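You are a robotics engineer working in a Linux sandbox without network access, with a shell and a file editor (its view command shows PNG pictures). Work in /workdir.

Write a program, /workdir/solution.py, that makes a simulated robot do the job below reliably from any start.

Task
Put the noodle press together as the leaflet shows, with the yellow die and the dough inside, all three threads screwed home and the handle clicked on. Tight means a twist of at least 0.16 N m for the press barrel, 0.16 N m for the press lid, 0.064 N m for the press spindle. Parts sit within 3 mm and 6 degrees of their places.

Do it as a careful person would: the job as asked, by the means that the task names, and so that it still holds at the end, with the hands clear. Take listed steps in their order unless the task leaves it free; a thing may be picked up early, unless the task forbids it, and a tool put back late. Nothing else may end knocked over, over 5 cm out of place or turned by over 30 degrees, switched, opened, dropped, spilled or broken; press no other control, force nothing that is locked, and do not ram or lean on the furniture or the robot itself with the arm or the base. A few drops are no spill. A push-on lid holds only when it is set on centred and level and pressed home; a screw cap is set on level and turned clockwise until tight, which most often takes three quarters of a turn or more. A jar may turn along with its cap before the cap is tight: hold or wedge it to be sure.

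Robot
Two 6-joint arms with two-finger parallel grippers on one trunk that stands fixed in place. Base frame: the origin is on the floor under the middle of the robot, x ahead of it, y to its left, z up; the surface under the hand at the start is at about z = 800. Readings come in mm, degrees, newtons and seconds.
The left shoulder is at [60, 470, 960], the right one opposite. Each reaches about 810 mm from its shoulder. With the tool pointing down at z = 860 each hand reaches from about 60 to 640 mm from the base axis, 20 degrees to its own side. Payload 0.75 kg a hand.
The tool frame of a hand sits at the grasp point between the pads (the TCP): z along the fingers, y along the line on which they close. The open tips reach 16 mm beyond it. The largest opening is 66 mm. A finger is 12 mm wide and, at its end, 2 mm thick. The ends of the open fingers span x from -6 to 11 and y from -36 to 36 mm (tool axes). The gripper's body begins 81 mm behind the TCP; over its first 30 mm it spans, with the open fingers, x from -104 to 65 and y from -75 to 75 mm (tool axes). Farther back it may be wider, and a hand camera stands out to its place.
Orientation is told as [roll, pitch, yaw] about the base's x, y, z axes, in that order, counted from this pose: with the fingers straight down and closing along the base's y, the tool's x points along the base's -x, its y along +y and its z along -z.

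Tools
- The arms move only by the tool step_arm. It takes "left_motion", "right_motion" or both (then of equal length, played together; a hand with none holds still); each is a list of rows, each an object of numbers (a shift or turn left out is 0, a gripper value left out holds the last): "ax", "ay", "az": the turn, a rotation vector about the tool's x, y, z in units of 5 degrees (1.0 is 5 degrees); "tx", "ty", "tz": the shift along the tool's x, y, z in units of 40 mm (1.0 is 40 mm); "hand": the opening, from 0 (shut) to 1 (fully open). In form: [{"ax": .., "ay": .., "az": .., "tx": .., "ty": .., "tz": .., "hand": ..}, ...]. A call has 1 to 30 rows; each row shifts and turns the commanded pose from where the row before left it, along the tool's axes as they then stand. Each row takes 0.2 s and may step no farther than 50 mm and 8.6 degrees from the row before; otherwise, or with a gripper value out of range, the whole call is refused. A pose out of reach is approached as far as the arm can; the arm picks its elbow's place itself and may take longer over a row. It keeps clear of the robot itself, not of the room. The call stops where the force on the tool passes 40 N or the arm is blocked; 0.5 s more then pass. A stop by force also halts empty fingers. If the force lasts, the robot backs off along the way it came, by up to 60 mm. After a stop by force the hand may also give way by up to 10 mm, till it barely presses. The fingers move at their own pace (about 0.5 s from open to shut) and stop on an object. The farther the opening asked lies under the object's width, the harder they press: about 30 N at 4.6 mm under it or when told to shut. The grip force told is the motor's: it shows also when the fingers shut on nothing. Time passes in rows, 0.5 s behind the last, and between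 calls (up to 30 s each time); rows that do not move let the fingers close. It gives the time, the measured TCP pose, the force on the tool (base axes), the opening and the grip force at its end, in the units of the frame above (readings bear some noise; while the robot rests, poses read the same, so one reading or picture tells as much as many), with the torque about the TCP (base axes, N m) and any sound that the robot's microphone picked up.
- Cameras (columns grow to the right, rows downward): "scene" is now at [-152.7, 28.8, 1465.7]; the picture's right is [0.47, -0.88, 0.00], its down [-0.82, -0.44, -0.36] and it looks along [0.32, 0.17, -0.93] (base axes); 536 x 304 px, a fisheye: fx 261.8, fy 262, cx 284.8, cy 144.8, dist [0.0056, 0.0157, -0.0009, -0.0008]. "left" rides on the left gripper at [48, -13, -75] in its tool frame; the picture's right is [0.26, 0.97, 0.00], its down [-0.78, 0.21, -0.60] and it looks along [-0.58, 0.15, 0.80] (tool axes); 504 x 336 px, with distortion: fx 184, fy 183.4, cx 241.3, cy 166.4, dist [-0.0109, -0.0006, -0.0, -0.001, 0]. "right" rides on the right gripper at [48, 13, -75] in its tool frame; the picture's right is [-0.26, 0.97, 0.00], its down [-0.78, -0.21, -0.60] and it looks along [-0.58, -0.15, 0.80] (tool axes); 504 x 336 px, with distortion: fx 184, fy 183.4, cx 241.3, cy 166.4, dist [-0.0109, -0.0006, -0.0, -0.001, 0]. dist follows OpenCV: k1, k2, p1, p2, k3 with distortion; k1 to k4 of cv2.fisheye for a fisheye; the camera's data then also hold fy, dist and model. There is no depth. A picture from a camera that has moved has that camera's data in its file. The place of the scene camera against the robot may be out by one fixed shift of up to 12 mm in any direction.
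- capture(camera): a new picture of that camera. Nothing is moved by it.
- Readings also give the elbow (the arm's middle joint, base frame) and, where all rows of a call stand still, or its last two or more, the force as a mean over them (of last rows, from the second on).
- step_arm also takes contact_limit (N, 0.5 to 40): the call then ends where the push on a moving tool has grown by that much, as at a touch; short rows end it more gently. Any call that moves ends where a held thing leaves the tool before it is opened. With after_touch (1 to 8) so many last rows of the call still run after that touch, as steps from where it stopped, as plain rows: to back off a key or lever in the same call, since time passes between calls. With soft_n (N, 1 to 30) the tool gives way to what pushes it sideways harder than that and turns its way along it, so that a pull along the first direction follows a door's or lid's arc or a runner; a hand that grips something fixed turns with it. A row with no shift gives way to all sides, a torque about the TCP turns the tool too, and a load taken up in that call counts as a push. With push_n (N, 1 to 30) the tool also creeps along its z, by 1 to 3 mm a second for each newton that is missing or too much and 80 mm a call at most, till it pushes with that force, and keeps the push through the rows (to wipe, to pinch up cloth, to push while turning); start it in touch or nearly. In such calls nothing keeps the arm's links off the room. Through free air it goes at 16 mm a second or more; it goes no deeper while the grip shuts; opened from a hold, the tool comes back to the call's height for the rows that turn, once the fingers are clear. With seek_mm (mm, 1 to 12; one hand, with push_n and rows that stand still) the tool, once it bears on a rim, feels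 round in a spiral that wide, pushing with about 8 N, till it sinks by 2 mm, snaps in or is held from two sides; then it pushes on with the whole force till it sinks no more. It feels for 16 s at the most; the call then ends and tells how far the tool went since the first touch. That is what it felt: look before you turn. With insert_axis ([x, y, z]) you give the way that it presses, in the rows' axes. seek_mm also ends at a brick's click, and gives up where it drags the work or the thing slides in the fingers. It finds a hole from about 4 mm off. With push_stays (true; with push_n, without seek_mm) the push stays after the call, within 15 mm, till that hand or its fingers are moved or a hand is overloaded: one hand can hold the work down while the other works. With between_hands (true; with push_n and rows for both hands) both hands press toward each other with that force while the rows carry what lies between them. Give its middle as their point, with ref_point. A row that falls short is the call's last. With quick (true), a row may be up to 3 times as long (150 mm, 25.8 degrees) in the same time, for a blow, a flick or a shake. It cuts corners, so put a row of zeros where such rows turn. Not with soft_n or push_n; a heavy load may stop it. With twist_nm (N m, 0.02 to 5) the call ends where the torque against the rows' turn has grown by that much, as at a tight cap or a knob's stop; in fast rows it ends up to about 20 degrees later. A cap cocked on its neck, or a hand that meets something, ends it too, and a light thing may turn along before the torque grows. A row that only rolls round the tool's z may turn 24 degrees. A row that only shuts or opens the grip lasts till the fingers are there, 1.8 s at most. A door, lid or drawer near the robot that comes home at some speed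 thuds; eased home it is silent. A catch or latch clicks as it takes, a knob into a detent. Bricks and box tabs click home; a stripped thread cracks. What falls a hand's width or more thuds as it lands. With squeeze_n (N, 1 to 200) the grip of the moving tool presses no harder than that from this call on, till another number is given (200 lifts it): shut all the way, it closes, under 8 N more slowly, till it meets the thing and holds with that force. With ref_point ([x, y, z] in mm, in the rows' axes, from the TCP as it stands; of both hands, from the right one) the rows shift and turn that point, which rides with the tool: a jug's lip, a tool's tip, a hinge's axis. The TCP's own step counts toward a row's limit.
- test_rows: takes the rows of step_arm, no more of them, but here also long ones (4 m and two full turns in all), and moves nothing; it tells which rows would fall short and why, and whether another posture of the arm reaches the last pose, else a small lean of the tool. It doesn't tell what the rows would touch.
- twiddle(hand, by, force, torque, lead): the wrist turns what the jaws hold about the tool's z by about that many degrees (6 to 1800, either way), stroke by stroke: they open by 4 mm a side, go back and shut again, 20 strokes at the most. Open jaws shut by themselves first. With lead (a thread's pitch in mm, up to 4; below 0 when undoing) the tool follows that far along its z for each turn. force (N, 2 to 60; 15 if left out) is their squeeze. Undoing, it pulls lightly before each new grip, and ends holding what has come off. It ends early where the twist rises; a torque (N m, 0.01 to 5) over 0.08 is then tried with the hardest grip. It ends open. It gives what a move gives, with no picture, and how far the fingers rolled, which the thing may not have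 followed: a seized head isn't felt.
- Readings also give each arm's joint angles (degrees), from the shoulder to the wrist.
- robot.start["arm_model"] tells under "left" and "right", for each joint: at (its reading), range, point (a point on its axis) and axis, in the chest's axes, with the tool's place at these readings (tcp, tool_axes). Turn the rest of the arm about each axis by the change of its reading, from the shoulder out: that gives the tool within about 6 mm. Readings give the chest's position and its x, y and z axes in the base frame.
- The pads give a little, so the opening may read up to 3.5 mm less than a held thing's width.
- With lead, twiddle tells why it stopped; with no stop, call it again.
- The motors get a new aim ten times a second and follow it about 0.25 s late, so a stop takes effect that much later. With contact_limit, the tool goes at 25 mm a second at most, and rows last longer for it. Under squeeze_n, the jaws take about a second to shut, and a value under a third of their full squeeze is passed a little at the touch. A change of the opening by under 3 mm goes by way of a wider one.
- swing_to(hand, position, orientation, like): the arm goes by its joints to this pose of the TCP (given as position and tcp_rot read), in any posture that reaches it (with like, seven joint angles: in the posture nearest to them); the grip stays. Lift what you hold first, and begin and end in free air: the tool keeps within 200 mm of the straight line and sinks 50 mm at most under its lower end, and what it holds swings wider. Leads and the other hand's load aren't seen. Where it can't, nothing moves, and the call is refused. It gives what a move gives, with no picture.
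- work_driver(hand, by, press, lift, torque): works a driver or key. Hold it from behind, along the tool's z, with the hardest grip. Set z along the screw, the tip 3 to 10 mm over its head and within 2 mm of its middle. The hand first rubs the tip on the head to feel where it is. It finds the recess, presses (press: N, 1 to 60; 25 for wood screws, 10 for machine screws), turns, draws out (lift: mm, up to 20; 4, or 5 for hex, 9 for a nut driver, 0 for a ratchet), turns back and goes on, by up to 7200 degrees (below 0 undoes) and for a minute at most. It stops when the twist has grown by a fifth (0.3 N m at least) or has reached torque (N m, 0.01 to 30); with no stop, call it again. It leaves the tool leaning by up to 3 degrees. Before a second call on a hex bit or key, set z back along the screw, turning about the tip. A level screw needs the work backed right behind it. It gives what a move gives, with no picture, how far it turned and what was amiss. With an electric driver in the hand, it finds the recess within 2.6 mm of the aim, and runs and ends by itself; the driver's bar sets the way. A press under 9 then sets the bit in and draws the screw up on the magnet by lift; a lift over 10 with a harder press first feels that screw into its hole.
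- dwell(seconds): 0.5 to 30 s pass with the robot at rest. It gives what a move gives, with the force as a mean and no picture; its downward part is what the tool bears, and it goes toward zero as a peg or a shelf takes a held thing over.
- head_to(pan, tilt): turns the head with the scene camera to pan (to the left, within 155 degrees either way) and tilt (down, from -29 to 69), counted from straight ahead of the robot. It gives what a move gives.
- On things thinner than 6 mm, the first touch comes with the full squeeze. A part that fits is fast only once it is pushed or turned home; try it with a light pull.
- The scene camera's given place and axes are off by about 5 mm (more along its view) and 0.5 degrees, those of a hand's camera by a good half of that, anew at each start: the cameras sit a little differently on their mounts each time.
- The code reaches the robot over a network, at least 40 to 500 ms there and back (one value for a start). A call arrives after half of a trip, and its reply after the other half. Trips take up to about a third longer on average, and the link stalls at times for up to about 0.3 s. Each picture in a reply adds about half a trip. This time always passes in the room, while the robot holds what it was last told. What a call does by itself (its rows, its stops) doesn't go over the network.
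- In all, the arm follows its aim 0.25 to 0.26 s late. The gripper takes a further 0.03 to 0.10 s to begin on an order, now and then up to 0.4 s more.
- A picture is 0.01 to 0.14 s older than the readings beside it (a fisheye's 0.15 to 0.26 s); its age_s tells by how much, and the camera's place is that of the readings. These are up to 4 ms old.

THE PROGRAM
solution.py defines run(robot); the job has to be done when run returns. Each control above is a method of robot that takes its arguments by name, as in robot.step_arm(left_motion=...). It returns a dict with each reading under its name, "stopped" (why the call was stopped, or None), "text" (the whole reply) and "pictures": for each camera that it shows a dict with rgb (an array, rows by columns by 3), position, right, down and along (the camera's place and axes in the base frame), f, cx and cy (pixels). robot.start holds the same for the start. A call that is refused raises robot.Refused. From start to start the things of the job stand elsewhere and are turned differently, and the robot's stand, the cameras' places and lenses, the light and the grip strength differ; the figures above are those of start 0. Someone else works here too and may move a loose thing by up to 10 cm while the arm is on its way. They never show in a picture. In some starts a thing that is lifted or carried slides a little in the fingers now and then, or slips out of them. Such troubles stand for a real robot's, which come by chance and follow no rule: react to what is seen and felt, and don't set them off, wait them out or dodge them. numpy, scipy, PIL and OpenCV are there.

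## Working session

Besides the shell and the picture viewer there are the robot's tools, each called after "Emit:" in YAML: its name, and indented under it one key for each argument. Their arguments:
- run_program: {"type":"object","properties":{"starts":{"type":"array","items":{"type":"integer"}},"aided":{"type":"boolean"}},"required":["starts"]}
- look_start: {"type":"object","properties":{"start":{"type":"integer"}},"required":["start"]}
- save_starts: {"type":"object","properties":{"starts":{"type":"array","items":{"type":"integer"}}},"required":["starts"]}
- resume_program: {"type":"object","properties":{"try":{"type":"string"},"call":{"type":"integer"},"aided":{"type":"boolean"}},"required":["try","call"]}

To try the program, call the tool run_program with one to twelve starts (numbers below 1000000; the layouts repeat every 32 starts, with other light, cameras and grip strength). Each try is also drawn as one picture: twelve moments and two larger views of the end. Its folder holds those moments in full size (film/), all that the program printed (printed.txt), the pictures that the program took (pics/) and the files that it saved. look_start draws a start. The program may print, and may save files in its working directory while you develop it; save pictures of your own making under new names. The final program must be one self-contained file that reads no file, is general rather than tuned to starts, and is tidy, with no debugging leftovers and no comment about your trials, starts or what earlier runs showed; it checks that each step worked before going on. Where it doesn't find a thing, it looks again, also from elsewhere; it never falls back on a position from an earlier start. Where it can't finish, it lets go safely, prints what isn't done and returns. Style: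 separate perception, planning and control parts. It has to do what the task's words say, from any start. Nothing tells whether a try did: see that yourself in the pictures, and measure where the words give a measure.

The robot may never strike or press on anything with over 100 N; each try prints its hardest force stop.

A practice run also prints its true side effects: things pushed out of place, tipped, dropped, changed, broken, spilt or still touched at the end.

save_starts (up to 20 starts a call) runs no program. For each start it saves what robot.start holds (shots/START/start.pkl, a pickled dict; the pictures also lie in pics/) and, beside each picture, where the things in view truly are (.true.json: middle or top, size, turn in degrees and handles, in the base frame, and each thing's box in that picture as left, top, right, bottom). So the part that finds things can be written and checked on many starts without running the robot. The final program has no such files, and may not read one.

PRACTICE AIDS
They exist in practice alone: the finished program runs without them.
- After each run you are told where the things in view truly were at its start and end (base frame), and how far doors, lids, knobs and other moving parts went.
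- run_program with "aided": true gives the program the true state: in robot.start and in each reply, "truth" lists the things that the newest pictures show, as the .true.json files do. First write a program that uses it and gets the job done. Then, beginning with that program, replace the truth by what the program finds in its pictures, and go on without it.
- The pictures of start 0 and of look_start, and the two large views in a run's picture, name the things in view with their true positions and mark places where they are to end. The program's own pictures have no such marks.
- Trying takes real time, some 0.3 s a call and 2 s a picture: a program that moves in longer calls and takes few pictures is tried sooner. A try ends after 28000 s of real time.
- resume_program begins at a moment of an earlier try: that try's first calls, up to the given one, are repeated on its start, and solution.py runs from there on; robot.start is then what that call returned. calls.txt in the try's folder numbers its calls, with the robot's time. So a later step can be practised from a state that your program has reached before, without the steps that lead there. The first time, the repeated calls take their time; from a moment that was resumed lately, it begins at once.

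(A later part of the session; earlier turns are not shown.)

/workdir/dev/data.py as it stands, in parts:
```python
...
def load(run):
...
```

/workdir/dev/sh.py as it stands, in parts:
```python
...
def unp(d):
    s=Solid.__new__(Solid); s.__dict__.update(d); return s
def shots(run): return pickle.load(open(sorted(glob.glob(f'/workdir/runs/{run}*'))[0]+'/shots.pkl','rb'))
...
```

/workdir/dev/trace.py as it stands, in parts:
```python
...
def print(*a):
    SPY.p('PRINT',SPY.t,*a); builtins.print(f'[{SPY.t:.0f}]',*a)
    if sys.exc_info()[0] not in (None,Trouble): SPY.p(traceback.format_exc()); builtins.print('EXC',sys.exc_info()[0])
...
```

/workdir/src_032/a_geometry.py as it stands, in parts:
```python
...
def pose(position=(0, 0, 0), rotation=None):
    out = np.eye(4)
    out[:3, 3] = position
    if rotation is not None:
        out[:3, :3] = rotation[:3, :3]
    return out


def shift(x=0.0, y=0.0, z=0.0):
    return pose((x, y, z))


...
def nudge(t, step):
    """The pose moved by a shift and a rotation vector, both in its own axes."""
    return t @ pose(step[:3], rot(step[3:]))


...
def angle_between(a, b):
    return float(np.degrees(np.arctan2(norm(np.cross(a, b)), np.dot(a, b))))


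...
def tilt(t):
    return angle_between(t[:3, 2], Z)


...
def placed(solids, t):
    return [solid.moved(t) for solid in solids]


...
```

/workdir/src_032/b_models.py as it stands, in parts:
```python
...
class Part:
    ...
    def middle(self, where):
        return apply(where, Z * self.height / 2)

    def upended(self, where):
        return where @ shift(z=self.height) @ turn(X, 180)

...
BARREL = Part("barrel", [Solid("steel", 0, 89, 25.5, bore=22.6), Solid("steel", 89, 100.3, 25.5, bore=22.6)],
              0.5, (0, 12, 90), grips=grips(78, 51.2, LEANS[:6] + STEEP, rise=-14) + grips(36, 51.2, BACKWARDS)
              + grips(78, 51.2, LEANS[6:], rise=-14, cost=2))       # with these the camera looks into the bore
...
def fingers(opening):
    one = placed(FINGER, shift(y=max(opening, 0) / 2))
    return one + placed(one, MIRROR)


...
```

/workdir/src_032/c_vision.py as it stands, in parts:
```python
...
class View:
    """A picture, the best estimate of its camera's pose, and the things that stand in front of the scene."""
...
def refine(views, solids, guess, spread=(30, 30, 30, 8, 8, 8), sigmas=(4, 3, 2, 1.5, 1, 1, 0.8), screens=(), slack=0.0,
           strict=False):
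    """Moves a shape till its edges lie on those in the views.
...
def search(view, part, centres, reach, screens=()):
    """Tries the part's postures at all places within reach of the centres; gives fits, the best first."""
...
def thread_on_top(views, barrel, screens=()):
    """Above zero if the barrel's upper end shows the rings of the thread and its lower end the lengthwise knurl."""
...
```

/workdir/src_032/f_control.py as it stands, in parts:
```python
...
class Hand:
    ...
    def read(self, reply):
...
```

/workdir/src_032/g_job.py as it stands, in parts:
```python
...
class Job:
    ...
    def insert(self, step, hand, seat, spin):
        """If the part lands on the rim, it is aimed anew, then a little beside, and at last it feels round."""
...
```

```bash
cd /workdir; sed -n '/^def thread_on_top/,/^def /p' src/c_vision.py; cat dev/t6.py; grep -n "thread_on_top\|settled" runs/03[0-2]*/log.txt | cut -c1-170 | grep -i "thread" | head -50
```

```text
def thread_on_top(views, barrel, screens=()):
    """Above zero if the barrel's upper end shows the rings of the thread and its lower end the lengthwise knurl."""
    angles = np.arange(40) * np.pi / 20
    ring = np.column_stack([np.cos(angles), np.sin(angles)]) * BARREL.solids[0].radius
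    vote = 0.0
    for view, (sign, heights) in product(views, ((1, range(87, 97)), (-1, range(4, 14)))):
        points = apply(barrel, [(x, y, z) for x, y in ring for z in heights])
        outward = unit(np.repeat(ring, len(heights), 0)) @ barrel[:3, :2].T
        seen = view.shows(points, screens) & ((outward * unit(view.eye - points)).sum(1) > 0.5)
        if seen.sum() > 20:
            uv = view.project(points[seen])
            along = unit(view.project(points[seen] + 0.1 * barrel[:3, 2]) - uv)
            vote += sign * (sample(view.grain, uv) * doubled(along)).sum(1).mean()
    return vote


def fit_mount(shots, nominal):
from sh import *
def scene_of(run,i):
    d=sorted(glob.glob(f'/workdir/runs/{run}*'))[0]; S=shots(run); C=pickle.load(open(d+'/cal.pkl','rb'))
    arms={h:Arm(h,C['start']) for h in('left','right')}; cal=Calibration(arms,C['mounts']); cal.state=C['state']; s=S[i]
    cal.set_stand(s['stand'],1,1); sc=Scene(cal); P={**PART,'leaflet':LEAFLET,'holder':HOLDER}
    sc.places={P[n]:w for n,w in s['places'].items()}; sc.fitted={P[n]:w for n,w in s['fitted'].items()}; sc.fast=[P[n] for n in s['fast']]
    g=sc.ground=Ground.__new__(Ground); g.__dict__.update(C['ground']); g.edge=max(g.edge,192); g.bright[g.XS<g.edge+8]=0; g.__dict__.pop('rooms',0)
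    if hasattr(g,'plains'): g.plain=g.plains>0
    if not hasattr(g,'plain'):
        k=next(i for i,s in enumerate(S) if 'die' in s.get('places',{}))
        vs=[View(s['pic'],cal.camera(s['cam'],s['q']),placed(fingers(s['opening']),cal.tool(s['cam'],s['q']))) for s in S[:k] if 'q' in s]
        sc.ground=Ground(vs,placed(STAND.solids,S[k]['stand'])+placed(LEAFLET.solids,S[k]['places']['leaflet']),S[k]['stand'])
    return sc,Planner(sc,{h:Reach(h,cal) for h in arms}),S
def G(g): return 'none' if g is None else f"{g.side} w{g.grip.width} lean{tilt(g.grip.tool@DOWN):.0f} tool-tilt{tilt(g.tool@DOWN):.0f} hd{heading(g.tool[:3,2]):.0f}"
if __name__=='__main__':
    for r in('023_start12','023_start14','023_start17'):
        sc,pl,S=scene_of(r,21)
        for h in(STAND,BARREL):
            t=time.process_time(); p=pl.dragging(h); print(r,sc.stand[:2,3],pl.site_cost(sc.stand[:3,3]),p and (G(p[0]),p[1],pl.site_cost(sc.stand[:3,3]+p[1])),time.process_time()-t)
    sc,pl,S=scene_of('023_start13',84); t=time.process_time(); c,g=pl.relay(HANDLE); print(c,G(g),time.process_time()-t)
    c,w=pl.putting_down(g.side,HANDLE,g.grip.tool,24,pl.rests(HANDLE)); print(c,w[:3,3],tilt(w),heading(w[:3,0])); sc.places[HANDLE]=w; c,g=pl.direct(STEPS[-1]); print(c,G(g))
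```

```bash
cd /workdir; W=170 dev/s 032_start73 '> fetch barrel' '> screw barrel' 60
```

```text
(no output)
```

```bash
cd /workdir; grep -v '^  #' runs/032_start73/log.txt | cut -c1-190 | grep -n "barrel" | head -40; cat dev/sh.py | head -40
```

```text
20:find barrel s0.53 [ 369.3 -310.5  824. ] t90 T[ 380 -312  825] t90 y-172 z-5 cpu9.6
51:> carry_out barrel t=241.0 cpu=99
53:examine barrel r60 s0.59 [ 369.7 -311.3  833.4] t90 T[ 380 -312  825] t90 y-172 z-5 cpu1.8
60:refit_held barrel s0.75 sh1.00 d[ 0.4  0.  -0.4 -0.2 -0.2  0.2] [ 374.3 -319.9  874.4] t89 T[ 377 -313  875] t90 y-171 z44 
61:> set_on barrel t=291.6 cpu=115
63:refit_held barrel s0.70 sh1.00 d[-0.1 -0.  -0.3  0.1  0.1 -0.1] [339.8 115.6 956.4] t1 T[328 123 955] t178 y134 z103 
66:refit_held barrel s0.71 sh1.00 d[ 0.3  0.1  0.1  0.2 -0.2 -0.1] [343.1 116.2 952.8] t0 T[336 123 952] t179 y133 z101 
72:refit_held barrel s0.67 sh1.00 d[ 2.7  0.1  0.1  0.  -2.3  0. ] [343.4 117.  931.5] t2 T[336 123 931] t177 y132 z80 
77:find_on_press barrel s0.73 sh0.90 [ 1.3  0.2 70.2] t0.7 T[335 120 920] t180 y129 z70 
78:> screw barrel t=311.5 cpu=118
81:track barrel d[ 0.3  0.6 -1.2] T[335 120 920] t180 y129 z70 
82:track barrel d[-0.3  0.4  2.2] T[334 120 920] t180 y-122 z70 
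83:track barrel d[ 0.2 -0.1  1.5] T[335 119 920] t180 y-14 z70 
84:track barrel d[ 0.5 -0.7  2.5] T[335 119 920] t180 y95 z70 
85:track barrel d[-0.   0.4  1.9] T[335 119 920] t180 y-158 z70 
86:track barrel d[ 0.  -0.1  1.9] T[335 120 920] t180 y-50 z70 
87:track barrel d[ 0.2 -0.1  2.4] T[337 120 921] t178 y59 z71 
88:track barrel d[-0.5 -0.   1.9] T[335 119 920] t180 y168 z70 
89:track barrel d[0.8 0.2 1.8] T[335 119 920] t180 y-83 z70 
90:track barrel d[-0.3  0.2  2.8] T[335 120 920] t180 y25 z70 
91:PRINT 489.2 barrel: it does not get tight
93:> carry_out barrel t=492.9 cpu=121
95:find_on_press barrel s0.85 sh0.92 [ 0.3  0.3 70.4] t0.3 T[337 119 921] t178 y132 z70 
96:> screw barrel t=492.9 cpu=122
99:track barrel d[ 0.9  0.4 -1.1] T[337 119 921] t178 y132 z70 
100:track barrel d[0.1 0.4 2.5] T[335 120 920] t180 y-119 z70 
101:track barrel d[ 0.3 -0.4  1.6] T[335 119 920] t180 y-10 z70 
102:track barrel d[-0.1 -0.1  2. ] T[335 120 920] t180 y100 z70 
103:track barrel d[-0.1 -0.1  2.1] T[335 119 920] t180 y-151 z70 
104:track barrel d[-0.1 -0.2  2.6] T[335 119 920] t180 y-44 z70 
105:track barrel d[-0.3  0.3  1.6] T[335 120 920] t180 y63 z70 
106:track barrel d[ 0.4 -0.2  2. ] T[335 119 920] t180 y172 z70 
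107:track barrel d[0.6 0.  2.2] T[336 119 920] t180 y-76 z70 
108:track barrel d[-0.3 -0.1  2.2] T[336 119 920] t180 y35 z70 
109:PRINT 657.6 barrel: it does not get tight
111:> carry_out barrel t=661.2 cpu=124
113:find_on_press barrel s0.78 sh1.00 [ 1.5  1.  71.1] t0.8 T[336 119 920] t180 y147 z70 
114:> screw barrel t=661.2 cpu=125
117:track barrel d[ 1.7  0.2 -2. ] T[336 119 920] t180 y147 z70 
118:track barrel d[-0.3  0.   1.6] T[336 120 920] t180 y-99 z70 
"""sh.py RUN i j k ... [raw] [z=half_mm]: shots with their fits -> dev/m.png"""
from lib import *
def unp(d):
    s=Solid.__new__(Solid); s.__dict__.update(d); return s
def shots(run): return pickle.load(open(sorted(glob.glob(f'/workdir/runs/{run}*'))[0]+'/shots.pkl','rb'))
def vw(s):
    if 'camera' not in s: return View(s['pic'],told_pose(s['pic']))
    return View(s['pic'],s['camera'],placed(fingers(s['opening']),s['tool']))
if __name__=='__main__':
    S=shots(sys.argv[1]); ims=[]; idx=[int(a) for a in sys.argv[2:] if a.lstrip('-').isdigit()]
    zoom=[float(a[2:]) for a in sys.argv if a.startswith('z=')]
    for i in idx:
        s=S[i]; v=vw(s); sc=1.25 if len(idx)>1 else 2.4
        M=np.array([[sc,0,sc/2-.5],[0,sc,sc/2-.5]]); size=(int(v.size[0]*sc),int(v.size[1]*sc))
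        if zoom and s['fits']:
            n,sol,w=s['fits'][-1 if 'first' not in sys.argv else 0]; sol=[unp(d) for d in sol]
            c=apply(v.camera@w,np.mean([x.ball[0] for x in sol],0)); uv=v.project(c); k=200/(zoom[0]*v.focal[0]/norm(c-v.eye))
            M=np.array([[k,0,200-k*uv[0]],[0,k,200-k*uv[1]]]); size=(400,400)
        im=cv2.warpAffine((255*(v.rgb/255.)**.7).astype(np.uint8),M,size,flags=cv2.INTER_CUBIC)
        if 'raw' not in sys.argv:
            for n,sol,w in s['fits']:
                l=outline(v,[unp(d) for d in sol],v.camera@w)
                for u,t in l.uv@M[:,:2].T+M[:,2]: cv2.circle(im,(int(u*16),int(t*16)),10,(0,255,255) if n=='press' else (0,255,0),-1,cv2.LINE_AA,4)
        cv2.putText(im,str(i),(4,16),0,.55,(255,255,0),1); ims.append(im)
    tile(ims,3 if zoom else 2 if len(ims)>1 else 1)
```

```bash
cd /workdir; sed -n '/> carry_out barrel t=241/,/> screw barrel/p' runs/032_start73/log.txt | grep -v step | cut -c1-150 | head -40; python3 dev/sh.py 032_start73 39 40 41 42 43 44 45 46 47 z=75 raw first
```

```text
> carry_out barrel t=241.0 cpu=99
  #103 capture right 39
route 3 
  #105 capture right 40
examine barrel r60 s0.59 [ 369.7 -311.3  833.4] t90 T[ 380 -312  825] t90 y-172 z-5 cpu1.8
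direct 4.19 right w51.2 lean60 tool-tilt33 hd-58 cpu1.7
relay 3.99 right w51.2 lean60 tool-tilt30 hd-82 cpu8.7
route 3 cpu1.0
  #109 capture right 41
refine pick n1 s0.84 sh1.00 d[-10.5   1.   -7.5  -0.5   0.9   0. ] 
refine pick n3 s0.72 sh1.00 d[ 0.1  0.2 -0.1  0.2 -0.2  0. ] 
approach True [ 0.6  0.5  0.3 -0.1 -0.2  0.1] 
  #117 capture right 42
refit_held barrel s0.75 sh1.00 d[ 0.4  0.  -0.4 -0.2 -0.2  0.2] [ 374.3 -319.9  874.4] t89 T[ 377 -313  875] t90 y-171 z44 
> set_on barrel t=291.6 cpu=115
route 3 
  #119 capture right 43
refit_held barrel s0.70 sh1.00 d[-0.1 -0.  -0.3  0.1  0.1 -0.1] [339.8 115.6 956.4] t1 T[328 123 955] t178 y134 z103 
find_press s0.78 sh0.44 d[ 1.1  6.5  2.4 -0.3  1.  -1.3] at[340.9 116.3] y-89.6 T[335 120 841] t0 y-90 z0 
sight rel[ -0.2  -7.1 104.1] t1.5 
  #121 capture right 44
refit_held barrel s0.71 sh1.00 d[ 0.3  0.1  0.1  0.2 -0.2 -0.1] [343.1 116.2 952.8] t0 T[336 123 952] t179 y133 z101 
find_press s0.84 sh0.39 d[0.  0.2 1.7 0.3 0.  0. ] at[342.3 115.8] y-90.4 T[335 120 841] t0 y-90 z0 
sight rel[ -0.5   0.8 101.2] t0.1 
lowest_level 79 
bears True z950.8 
lower 80.6 (to 73) miss[-0.3  2.5] touch[341.8 123.8 946.3] 
  #127 capture right 45
refit_held barrel s0.67 sh1.00 d[ 2.7  0.1  0.1  0.  -2.3  0. ] [343.4 117.  931.5] t2 T[336 123 931] t177 y132 z80 
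find_press s0.82 sh0.38 d[ 0.2  0.2  0.4  0.2 -0.1 -0. ] at[342.4 115.6] y-90.5 T[335 120 841] t0 y-90 z0 
sight rel[-0.1  0.6 81. ] t1.7 
> release 
  #130 capture right 46
find_press s0.87 sh0.44 d[ 0.5 -0.1  1.6 -0.6  1.1 -0. ] at[342.6 115.4] y-90.5 T[335 120 841] t0 y-90 z0 
find_on_press barrel s0.73 sh0.90 [ 1.3  0.2 70.2] t0.7 T[335 120 920] t180 y129 z70 
> screw barrel t=311.5 cpu=118
```

View /workdir/dev/m.png

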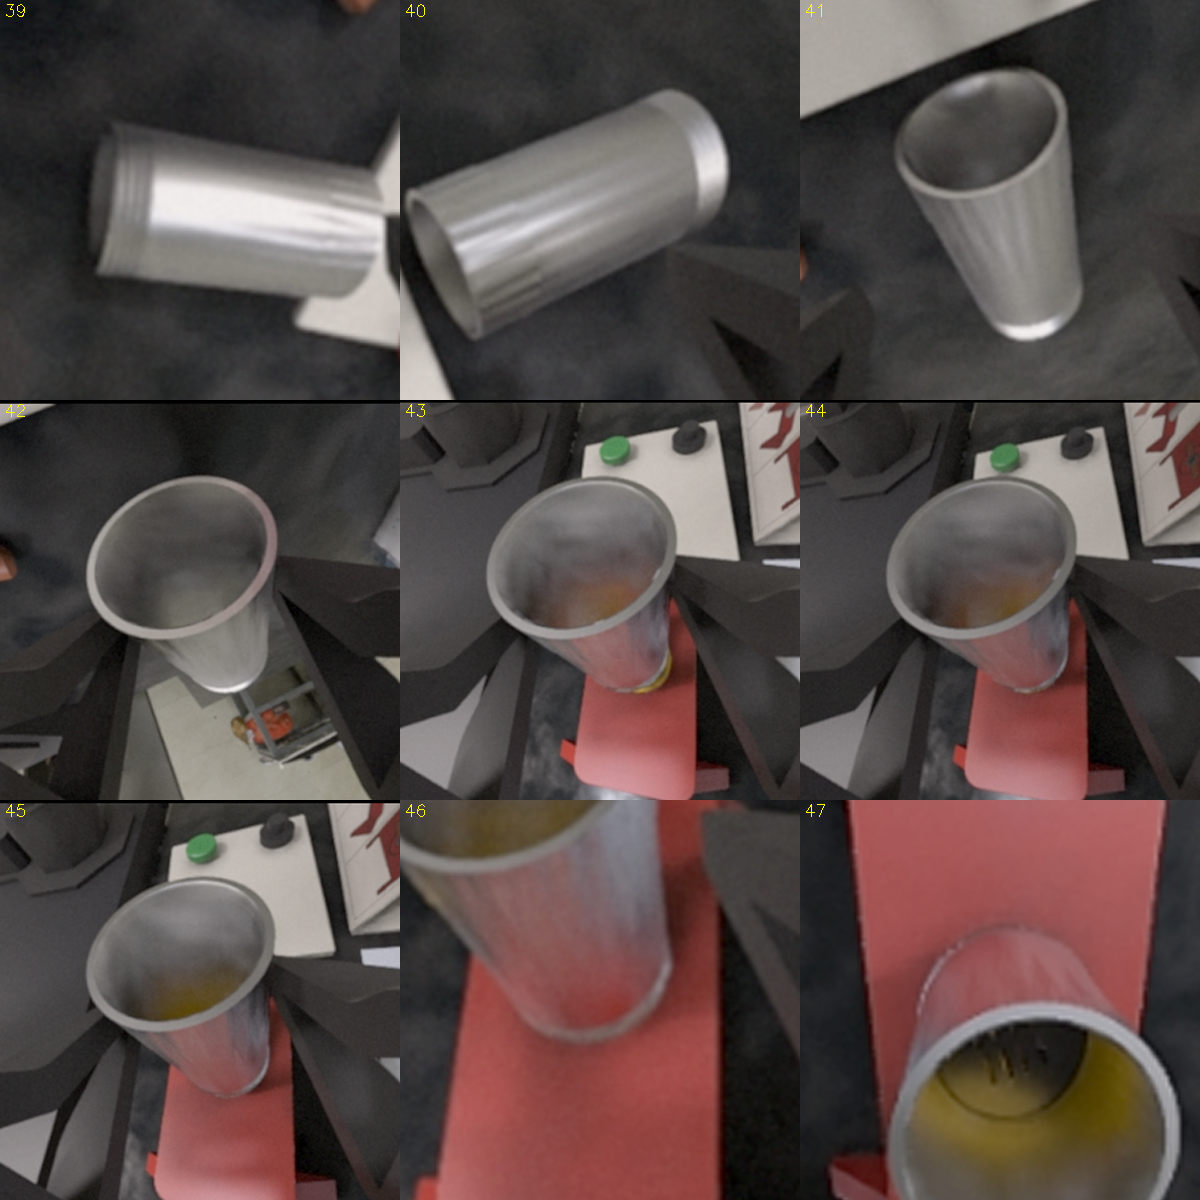

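```bash
cd /workdir; sed -n '/^def refine/,/^def /p;/^def examine/,/^def /p;/^class View/,/^class /p' src/c_vision.py | head -170; python3 - <<'E'
import sys; sys.path.insert(0,'/workdir/dev')
from sh import *
S=shots('032_start73'); s=S[41]; print(s.keys()); print([(n) for n,_,_ in s['fits']], [(n) for n,_,_ in S[40]['fits']]); print(s.get('truth') and s['truth'][:1])
E
```

```text
class View:
    """A picture, the best estimate of its camera's pose, and the things that stand in front of the scene."""

    def __init__(self, picture, camera, screens=()):
        self.rgb = picture["rgb"]
        self.size = np.array(self.rgb.shape[1::-1])
        self.focal = np.array([picture["f"], picture.get("fy", picture["f"])])
        self.centre = np.array([picture["cx"], picture["cy"]])
        self.dist = np.array(picture["dist"], float)
        self.fisheye = picture["model"] == "fisheye"
        self.camera = camera
        self.screens = list(screens)

    @property
    def eye(self):
        return self.camera[:3, 3]

    def move(self, camera):
        """Corrects the camera's pose; what rides with the camera goes along."""
        self.screens = placed(self.screens, camera @ inv(self.camera))
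        self.camera = camera

    def project(self, points):
        """Pixel positions of points in the base frame."""
        own = (np.asarray(points, float) - self.eye) @ self.camera[:3, :3]
        k = self.dist
        if self.fisheye:
            across = np.maximum(np.hypot(own[..., 0], own[..., 1]), 1e-9)
            angle = np.arctan2(across, own[..., 2])
            bent = angle * np.polyval([k[3], k[2], k[1], k[0], 1], angle ** 2)
            return own[..., :2] * (bent / across)[..., None] * self.focal + self.centre
        x, y = np.moveaxis(np.clip(own[..., :2] / np.maximum(own[..., 2:], 1.0), -3, 3), -1, 0)
        square = x * x + y * y
        gain = 1 + square * (k[0] + square * (k[1] + square * k[4]))
        return np.stack([x * gain + 2 * k[2] * x * y + k[3] * (square + 2 * x * x),
                         y * gain + k[2] * (square + 2 * y * y) + 2 * k[3] * x * y], -1) * self.focal + self.centre

    def rays(self, uv):
        """Directions in the base frame along which the pixels look."""
        flat = (np.asarray(uv, float) - self.centre) / self.focal
        radius = np.maximum(np.linalg.norm(flat, axis=-1, keepdims=True), 1e-9)
        straight = radius
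        for _ in range(4):
            straight = radius / (1 + self.dist[0] * straight ** 2 + self.dist[1] * straight ** 4)
        angle = straight if self.fisheye else np.arctan(straight)
        return np.concatenate([flat / radius * np.sin(angle), np.cos(angle)], -1) @ self.camera[:3, :3].T

    def on_level(self, uv, height):
        rays = self.rays(uv)
        return self.eye + rays * (height - self.eye[2]) / np.minimum(rays[..., 2:], -1e-3)

    def shows(self, points, screens=()):
        """Which of the points are in the picture and not hidden."""
        uv = self.project(points)
        seen = ((points - self.eye) @ self.camera[:3, 2] > 15) & ((uv > 3) & (uv < self.size - 4)).all(1)
        for solid in self.screens + list(screens):
            seen &= solid.entry(self.eye, points, 0.8, hollow=True) > 1
        return seen

    @cached_property
    def lab(self):
        return blur(cv2.cvtColor(self.rgb.astype(np.float32) / 255, cv2.COLOR_RGB2Lab), 0.7)

    @cached_property
    def colours(self):
        """For each colour of the models, how well each pixel matches it. Most of a picture is grey."""
        red, green, blue = np.moveaxis(np.log(blur(self.rgb.astype(np.float32), 0.8) + 2), 2, 0)
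        redness, warmth, light = red - green, (red + green) / 2 - blue, np.exp((red + green + blue) / 3)
        redness, warmth, light = redness - np.median(redness), warmth - np.median(warmth), light / np.percentile(light, 97)
        grey = ramp(np.hypot(redness, 0.8 * (warmth + 0.04)), 0.25, 0.1)
        return {"yellow": ramp(warmth - 1.8 * np.abs(redness), 0.02, 0.25) * ramp(warmth, 0.25, 0.45) * ramp(redness, 0, 0.08),
                "red": ramp(redness, 0.25, 0.55) * ramp(warmth / np.maximum(redness, 0.1), 1.1, 0.8),
                "brown": ramp(redness, 0.12, 0.25) * ramp(redness, 0.9, 0.65) * ramp(warmth / np.maximum(redness, 0.1), 0.4, 0.65)
                * ramp(warmth / np.maximum(redness, 0.1), 2.0, 1.4),
                "beige": ramp(warmth + redness, 0.07, 0.15) * ramp(warmth + redness, 0.6, 0.4) * ramp(light, 0.2, 0.35),
                "white": ramp(np.hypot(redness, 0.8 * warmth), 0.35, 0.2) * ramp(light, 0.2, 0.4),
                "black": grey * (0.3 + 0.7 * ramp(light, 0.55, 0.3)) * ramp(warmth, 0.12, 0.02),
                "steel": (0.4 + 0.6 * grey) * (0.4 + 0.6 * ramp(light, 0.95, 0.75)) * (0.5 + 0.5 * ramp(light, 0.12, 0.25))}

    @cached_property
    def grain(self):
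        return edge_directions(self.lab, 2.0)

    def covered(self, solids):
        """A mask of the pixels that those convex solids cover."""
        mask = np.zeros(self.rgb.shape[:2], np.float32)
        for solid in solids:
            points = solid.skin(12)
            points = points[(points - self.eye) @ self.camera[:3, 2] > 3]
            if len(points) > 2:
                cv2.fillConvexPoly(mask, cv2.convexHull(self.project(points).round().astype(np.int32)), 1.0)
        return mask


def gradients(image):
    return [cv2.Scharr(image, cv2.CV_32F, *order) / 16 for order in ((1, 0), (0, 1))]


def edge_directions(lab, faint):
    """Per pixel the cosine and sine of twice the edge normal's angle, scaled down where the edge is faint."""
    dx, dy = gradients(lab)
    xx, yy, xy = (blur((a * b).sum(2), 0.7) for a, b in ((dx, dx), (dy, dy), (dx, dy)))
    return np.stack([xx - yy, 2 * xy], -1) / (xx + yy + faint ** 2)[..., None]


def doubled(normals):
    return np.column_stack([normals[:, 0] ** 2 - normals[:, 1] ** 2, 2 * normals[:, 0] * normals[:, 1]])


@dataclass
class Outline:
def refine(views, solids, guess, spread=(30, 30, 30, 8, 8, 8), sigmas=(4, 3, 2, 1.5, 1, 1, 0.8), screens=(), slack=0.0,
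           strict=False):
    """Moves a shape till its edges lie on those in the views.

    spread tells how far the guess may be off, slack how far the other cameras may be off against the last.
    """
    prior = np.diag(1 / np.square(np.concatenate([spread, np.full(3 * len(views) - 3, max(slack, 1e-3))])))
    where, shifts = guess, np.zeros((len(views), 3))
    information, lines = 0 * prior, []
    for sigma in sigmas:
        lines = [(k, view, outline(view, solids, where @ pose(shifts[k]), screens)) for k, view in enumerate(views)]
        lines = [(k, view, line) for k, view, line in lines if len(line) >= 8]
        if not lines:
            return Fit(guess)
        for _ in range(2):
            information, pull = 0 * prior, np.zeros(len(prior))
            for k, view, line in lines:
                moves = [0 * line.points + axis for axis in (X, Y, Z)] + [line.points @ skew for skew in SKEWS]
                moved = view.project(apply(where, line.points + shifts[k] + 0.01 * np.array(moves + [0 * line.points])))
                line.uv = moved[-1]
                pixels = 0.8 + (sigma - 0.8) * np.clip(view.focal[0] / norm(apply(where, solids[0].ball[0]) - view.eye), 0.4, 2)
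                error, faith = find_edges(view, line.uv, line.normals, pixels)
                jacobian = np.zeros((len(line), len(prior) + 3))
                jacobian[:, :6] = ((moved[:-1] - line.uv) * line.normals).sum(2).T / 0.01
                jacobian[:, 6 + 3 * k:9 + 3 * k] = jacobian[:, :3]
                jacobian = jacobian[:, :-3]
                weight = faith * np.where(line.inside == line.outside, 0.4, 1) / (1.5 * pixels) ** 2
                information += jacobian.T @ (jacobian * weight[:, None])
                pull += jacobian.T @ (weight * error)
            back = np.concatenate([offset(where, guess), -shifts[:-1].ravel()])
            step = np.linalg.solve(information + prior, pull + prior @ back)
            where = nudge(where, step[:6])
            shifts[:-1] += step[6:].reshape(-1, 3)
    shares = [line.share for _, _, line in lines]
    scores, evidence = np.array([agreement(view, solids, line, strict) for _, view, line in lines]).T
    return Fit(where, np.average(scores, weights=shares), max(shares), evidence.sum(), information[:6, :6])


def likelihood(where):
def examine(part, views, centre, reach, screens=(), slack=1.5, guesses=()):
    """The best fit of the part near a place, in any posture, as judged by all the views."""
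    found = [fit.pose for view in views[-2:] for fit in distinct(part, search(view, part, [centre], reach, screens), 4, 3)]
    fits = [refine(views, part.solids, where, (10, 10, 10, 12, 12, 12), (5, 3, 2, 1.5, 1, 0.8), screens, slack, strict=True)
            for where in found + list(guesses)]
    return max(fits, key=lambda fit: fit.merit * likelihood(fit.pose), default=Fit(pose(centre)))


def witnesses(part, where, views, screens, count=3):
dict_keys(['n', 'cam', 'pic', 'truth', 'fits', 'camera', 'q', 'opening', 'tool', 'load', 'places', 'fitted', 'fast', 'stand'])
['pick', 'pick'] ['barrel']
[{'name': 'noodle press stand', 'centre': [335.0, 120.0, 841.0], 'size': [170.0, 144.0, 82.0], 'yaw': -90.0, 'tilt': 0, 'foot_top_z': [800.0, 882.0]}]
```

```bash
cd /workdir; cat > dev/th.py <<'E'
from sh import *
import re
D=[]
for d in sorted(glob.glob('/workdir/runs/02[4-9]_start*')+glob.glob('/workdir/runs/03[0-9]_start*')):
    try: S=pickle.load(open(d+'/shots.pkl','rb'))
    except Exception: continue
    log=open(d+'/log.txt').read()
    for i,s in enumerate(S):
        if [n for n,_,_ in s['fits']]!=['pick','pick'] or 'camera' not in s: continue
        n,sol,w=s['fits'][-1]
        if abs(unp(sol[0]).radius-25.5)>.01 if getattr(unp(sol[0]),'radius',None) else True: continue
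        where=s['camera']@w
        nxt=log.split(f"capture {s['cam']} {i}\n")[1]
        m=re.search(r'find_on_press barrel.*?T\[.*?\] t(\d+)',nxt)
        if not m: continue
        if int(m.group(1))>90: where=BARREL.upended(where)
        D.append((d.split('/')[-1],i,where,[(x['pic'],x['camera'],x['opening'],x['tool']) for x in S[i-2:i+1] if 'camera' in x and x['cam']==s['cam']], s['places'].get('barrel')))
pickle.dump(D,open('/workdir/dev/th.pkl','wb')); print(len(D),sum(tilt(d[2])>60 for d in D))
E
cd dev; OMP_NUM_THREADS=1 python3 th.py; cat > th2.py <<'E'
from sh import *
D=pickle.load(open('th.pkl','rb'))
for name,i,where,shots_,prior in D:
    vs=[View(p,c,placed(fingers(o),t)) for p,c,o,t in shots_]
    if prior[:3,2]@where[:3,2]<0: prior=BARREL.upended(prior)
    out=[]
    for v in vs:
        a=refine([v],BARREL.solids,prior,(8,8,8,3,3,3),(6,4,3,2,1,0.8)); b=refine([v],BARREL.solids,BARREL.upended(a.pose),(2,2,2,1,1,1),(2,1,0.8))
        out.append(f"{thread_on_top([v],prior):5.2f} {thread_on_top([v],a.pose):5.2f} {a.score-b.score:5.2f} s{a.score:.2f}")
    print(name,i,int(tilt(where)),' | '.join(out))
E
OMP_NUM_THREADS=1 python3 th2.py
```

```text
66 12
025_start12 37 0  0.00  0.00  0.04 s0.87 |  0.00  0.00  0.05 s0.86 |  0.21  0.32  0.07 s0.75
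025_start9 31 89  0.60  0.55  0.03 s0.61 |  0.70  0.58  0.10 s0.76 | -0.32 -0.13  0.03 s0.73
026_start0 32 90  0.16  0.14  0.08 s0.74 |  0.96  0.93  0.04 s0.79 |  0.00  0.00  0.04 s0.84
026_start0 37 90  0.90  0.93  0.09 s0.77 |  0.73  0.74  0.37 s0.76 |  0.39  0.47  0.05 s0.76
026_start12 31 0  0.00  0.00  0.03 s0.88 |  0.00  0.00  0.05 s0.86 |  0.09  0.15  0.07 s0.71
026_start14 34 0  0.39  0.48  0.04 s0.90 |  0.63  0.66  0.09 s0.80 |  0.10  0.16  0.05 s0.71
026_start18 31 90  0.68  0.60  0.02 s0.62 |  0.58  0.57  0.09 s0.75 |  0.00  0.00 -0.02 s0.73
027_start0 42 90  0.17  0.17  0.07 s0.74 |  0.79  0.78  0.02 s0.77 |  0.00  0.03  0.04 s0.81
027_start0 47 88  0.60  0.64  0.16 s0.65 |  0.74  0.73  0.09 s0.74 |  0.60  0.61  0.08 s0.72
027_start0 52 10  0.59  0.75  0.01 s0.64 |  0.00  0.00  0.05 s0.75 |  0.00  0.00 -0.02 s0.89
027_start14 37 0  0.41  0.47  0.04 s0.91 |  0.00  0.00  0.07 s0.82 |  0.00  0.00  0.04 s0.63
027_start22 31 0  0.00  0.00  0.11 s0.19
027_start22 45 90  0.00  0.00 -0.00 s0.78
027_start4 33 18  0.00  0.39  0.02 s0.68
028_start1 31 0 -0.18 -0.28  0.03 s0.81 |  0.00  0.00  0.02 s0.77 |  0.00  0.00 -0.00 s0.89
028_start10 31 2  0.00  0.00  0.10 s0.74 |  0.00  0.00  0.03 s0.88 |  0.00  0.00  0.02 s0.64
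028_start10 47 0  0.63 -0.09  0.06 s0.52 |  0.00  0.00  0.04 s0.79 |  0.00  0.00  0.02 s0.80
028_start11 31 0  0.36  0.39  0.03 s0.79 |  0.00  0.00  0.07 s0.74 |  0.00  0.00  0.01 s0.72
028_start14 44 1  0.00  0.00  0.03 s0.87 |  0.00  0.41  0.07 s0.80 |  0.00  0.00  0.02 s0.65
028_start15 32 0  0.60  0.00  0.11 s0.82 |  0.48  0.53  0.06 s0.83 |  0.00  0.00  0.04 s0.78
028_start16 31 2  0.00  0.00  0.02 s0.74
028_start2 31 0  0.51  0.82 -0.06 s0.78 | -0.04 -0.04  0.08 s0.80 |  0.00  0.00  0.02 s0.79
028_start22 35 3  0.00  0.00  0.01 s0.72
028_start25 33 2  0.00  0.00  0.03 s0.85 |  0.00  0.00  0.05 s0.83 |  0.00  0.00  0.06 s0.62
028_start7 31 1  0.00  0.00  0.09 s0.70
028_start8 31 1  0.00  0.00  0.04 s0.63
028_start8 34 3  0.00  0.00 -0.05 s0.70
030_start1 31 0 -0.06 -0.15  0.02 s0.78 |  0.00  0.00  0.01 s0.76 |  0.33  0.33 -0.00 s0.73
030_start1 36 8  0.58  0.75  0.02 s0.66 |  0.00  0.76  0.02 s0.71 |  0.00  0.00  0.00 s0.87
030_start19 33 0  0.03  0.10 -0.00 s0.71 |  0.00  0.00  0.07 s0.69 |  0.28  0.27  0.10 s0.79
030_start20 31 8  0.57  0.71  0.12 s0.70 |  0.00  0.92 -0.02 s0.77 |  0.06  0.64  0.07 s0.59
030_start21 31 0  0.37  0.31  0.03 s0.86 |  0.00  0.00  0.04 s0.79 |  0.00  0.00  0.04 s0.89
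030_start23 33 0  0.00  0.70  0.04 s0.83 |  0.13  0.13  0.10 s0.82 |  0.67  0.80  0.05 s0.80
030_start26 31 0  0.00  0.74  0.04 s0.72 |  0.32  0.32  0.01 s0.81 |  0.00  0.00  0.04 s0.78
030_start27 31 0  0.00  0.00  0.04 s0.76
030_start28 35 0  0.36  0.39  0.05 s0.80 |  0.44  0.59  0.04 s0.59 |  0.00  0.00  0.04 s0.76
030_start29 31 89  0.45  0.42 -0.01 s0.66 |  0.65  0.56  0.07 s0.77 |  0.12  0.04  0.03 s0.70
030_start5 33 0  0.18  0.79  0.03 s0.71 | -0.07 -0.09  0.06 s0.72 |  0.08 -0.08  0.06 s0.76
030_start7 31 0  0.08  0.18  0.05 s0.71
031_start12 33 0  0.86  0.00  0.04 s0.89 |  0.00  0.00  0.04 s0.88 |  0.09  0.08  0.05 s0.73
031_start14 33 0  0.33  0.46  0.04 s0.91 |  0.69  0.64  0.07 s0.83 |  0.14  0.12  0.06 s0.74
031_start19 33 0  0.11  0.03  0.01 s0.70 |  0.00  0.00  0.08 s0.70 |  0.21  0.21  0.10 s0.79
031_start20 45 0  0.48  0.63  0.11 s0.68 |  0.00  0.76 -0.05 s0.76 |  0.14  0.39  0.03 s0.69
031_start23 33 0  0.70  0.60  0.04 s0.83 |  0.20  0.20  0.09 s0.81 |  0.60  0.62  0.06 s0.79
031_start24 53 0  0.20  0.25  0.04 s0.83
031_start25 33 0  0.00  0.00  0.03 s0.87 |  0.00  0.00  0.04 s0.87 |  0.22  0.26  0.04 s0.78
031_start27 31 4  0.00  0.90 -0.01 s0.66
031_start29 34 89  0.54  0.56  0.03 s0.69 |  0.66  0.64  0.06 s0.73 |  0.10  0.14  0.01 s0.67
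031_start30 140 0  0.01  0.14  0.04 s0.87
031_start30 144 0  0.11  0.29  0.04 s0.86
031_start31 31 0  0.00  0.84  0.01 s0.69
031_start5 33 0  0.21  0.76  0.03 s0.71 | -0.18 -0.19  0.05 s0.71 |  0.16  0.21  0.06 s0.82
032_start64 42 90  0.33  0.28  0.09 s0.76 |  1.08  1.06  0.07 s0.84 |  0.13  0.13  0.01 s0.74
032_start64 47 90  0.72  0.70  0.10 s0.78 |  1.05  1.02 -0.01 s0.71 |  0.29  0.28 -0.00 s0.83
032_start65 36 0 -0.20 -0.24  0.02 s0.78 |  0.68  0.00  0.00 s0.79 |  0.25  0.25  0.03 s0.82
032_start66 31 0  0.00  0.59 -0.01 s0.88 |  0.06  0.70  0.08 s0.84 |  0.18  0.19  0.02 s0.85
032_start67 31 0  0.00  0.00  0.04 s0.77
032_start67 35 0  0.00  0.00  0.05 s0.73
032_start68 33 18  0.48  0.71  0.04 s0.62
032_start70 31 0  0.67  0.77  0.10 s0.69 |  0.00  0.60  0.04 s0.69 |  0.00  0.00  0.04 s0.61
032_start72 31 3  0.00  0.00  0.05 s0.68
032_start73 41 91 -0.39  0.45 -0.01 s0.61 | -0.12 -0.16 -0.02 s0.59 |  0.42  0.40  0.05 s0.89
032_start74 31 0  0.00  0.00  0.08 s0.76 |  0.00  0.80  0.01 s0.77 |  0.28  0.21  0.07 s0.66
032_start75 32 0  0.18  0.27  0.02 s0.72 |  0.00  0.00  0.08 s0.69 |  0.00  0.00  0.01 s0.69
032_start77 31 0  0.00  0.00  0.01 s0.79
032_start79 31 0  0.12  0.00  0.11 s0.80 |  0.00  0.00  0.06 s0.82 |  0.18  0.19  0.04 s0.78
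```

```bash
cd /workdir/dev; cat > th2.py <<'E'
from sh import *
D=pickle.load(open('th.pkl','rb'))
rng=np.random.default_rng(0)
def vote(v,prior):
    fits=[refine([v],BARREL.solids,w@shift(z=z),(5,5,5,3,3,3),(4,3,2,1,0.8)) for w in (prior,BARREL.upended(prior)) for z in (-8,0,8)]
    f=max(fits,key=lambda f:f.score); w=f.pose if f.pose[:3,2]@prior[:3,2]>0 else BARREL.upended(f.pose)
    return thread_on_top([v],w),f.score,angle_between(w[:3,2],BARREL.middle(w)-v.eye)
for name,i,where,shots_,prior in D:
    if tilt(where)<60: continue
    vs=[View(p,c,placed(fingers(o),t)) for p,c,o,t in shots_]
    if prior[:3,2]@where[:3,2]<0: prior=BARREL.upended(prior)
    out=[]
    for v in vs:
        r=np.array([vote(v,nudge(prior,rng.normal(size=6)*[3,3,3,1,1,1]*(k>0))) for k in range(4)])
        out.append(f"{r[:,0].min():5.2f}..{r[:,0].max():5.2f} s{r[:,1].min():.2f} a{r[0,2]:3.0f}")
    print(name,i,int(tilt(where)),' | '.join(out))
E
OMP_NUM_THREADS=1 python3 th2.py; sed -n '/def viewpoints/,/def /p' ../src/e_planning.py
```

```text
025_start9 31 89  0.53.. 0.67 s0.58 a114 |  0.31.. 0.64 s0.76 a 64 | -0.14..-0.10 s0.73 a145
026_start0 32 90  0.05.. 0.14 s0.61 a 66 |  0.92.. 0.94 s0.79 a106 |  0.00.. 0.00 s0.57 a 31
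026_start0 37 90  0.93.. 0.95 s0.77 a 62 |  0.73.. 0.75 s0.76 a 78 |  0.47.. 0.54 s0.76 a145
026_start18 31 90  0.60.. 0.63 s0.61 a115 |  0.56.. 0.61 s0.74 a 71 |  0.00.. 0.00 s0.48 a157
027_start0 42 90  0.16.. 0.17 s0.73 a 67 |  0.77.. 0.79 s0.77 a106 |  0.03.. 0.04 s0.81 a 32
027_start0 47 88  0.61.. 0.62 s0.74 a 66 |  0.71.. 0.73 s0.74 a 74 |  0.58.. 0.63 s0.72 a 92
027_start22 45 90 -0.33.. 0.00 s0.78 a149
030_start29 31 89  0.38.. 0.40 s0.68 a107 |  0.56.. 0.57 s0.77 a 60 |  0.01.. 0.08 s0.69 a143
031_start29 34 89  0.44.. 0.57 s0.68 a107 |  0.64.. 0.65 s0.73 a 62 |  0.12.. 0.13 s0.68 a142
032_start64 42 90  0.28.. 0.28 s0.76 a 67 |  1.04.. 1.06 s0.82 a106 |  0.13.. 0.16 s0.74 a 35
032_start64 47 90  0.69.. 0.70 s0.78 a 59 |  0.99.. 1.02 s0.71 a120 |  0.26.. 0.28 s0.83 a142
032_start73 41 91  0.52.. 0.58 s0.62 a112 | -0.54.. 0.58 s0.65 a 61 |  0.40.. 0.40 s0.89 a 38
    def viewpoints(self, target, distance, obstacles, screens, start, earlier=(), slant=33.0):
        """Postures from which the camera sees the target, the best first; earlier lines of sight are shunned."""
        bearing = heading(target - self.arm.shoulder)
        around = target + 12 * np.array([X, -X, Y, -Y])
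        options = []
        for swung, lean, spin in product((0, -30, 30, -60, 60), (-15, 0, 15, 30, 45, 60), (0, -50, 50, -100, 100, -150, 150)):
            tool = aimed(bearing + swung, lean, spin)
            sight = tool[:3, :3] @ self.SIGHT
            eye = target - sight * distance
            tool[:3, 3] = eye - tool[:3, :3] @ self.calibration.mounts[self.side][:3, 3]
            q = self.joints(tool)
            if q is not None:
                alike = sum(4 * ramp(angle_between(sight, other), 50, 0) ** 2 for other in earlier)
                hidden = np.mean(np.min([solid.entry(eye, around) for solid in screens] + [np.ones(4)], 0) < 0.9)
                cost = ((angle_between(sight, -Z) - slant) / 18) ** 2 + np.abs(q - start).max() / 150
                options.append((cost + alike + 12 * hidden + 0.5 * self.strain(q), q))
        for _, q in sorted(options, key=lambda option: option[0]):
            if self.gap(q, MAX_OPENING, obstacles) > 22:
                yield q


@dataclass
class Grasp:
    """A planned pick: the part's pose is turned about its axis so that the grip applies as it stands."""
    side: str
    where: np.ndarray
    grip: Grip

    @property
    def tool(self):
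```

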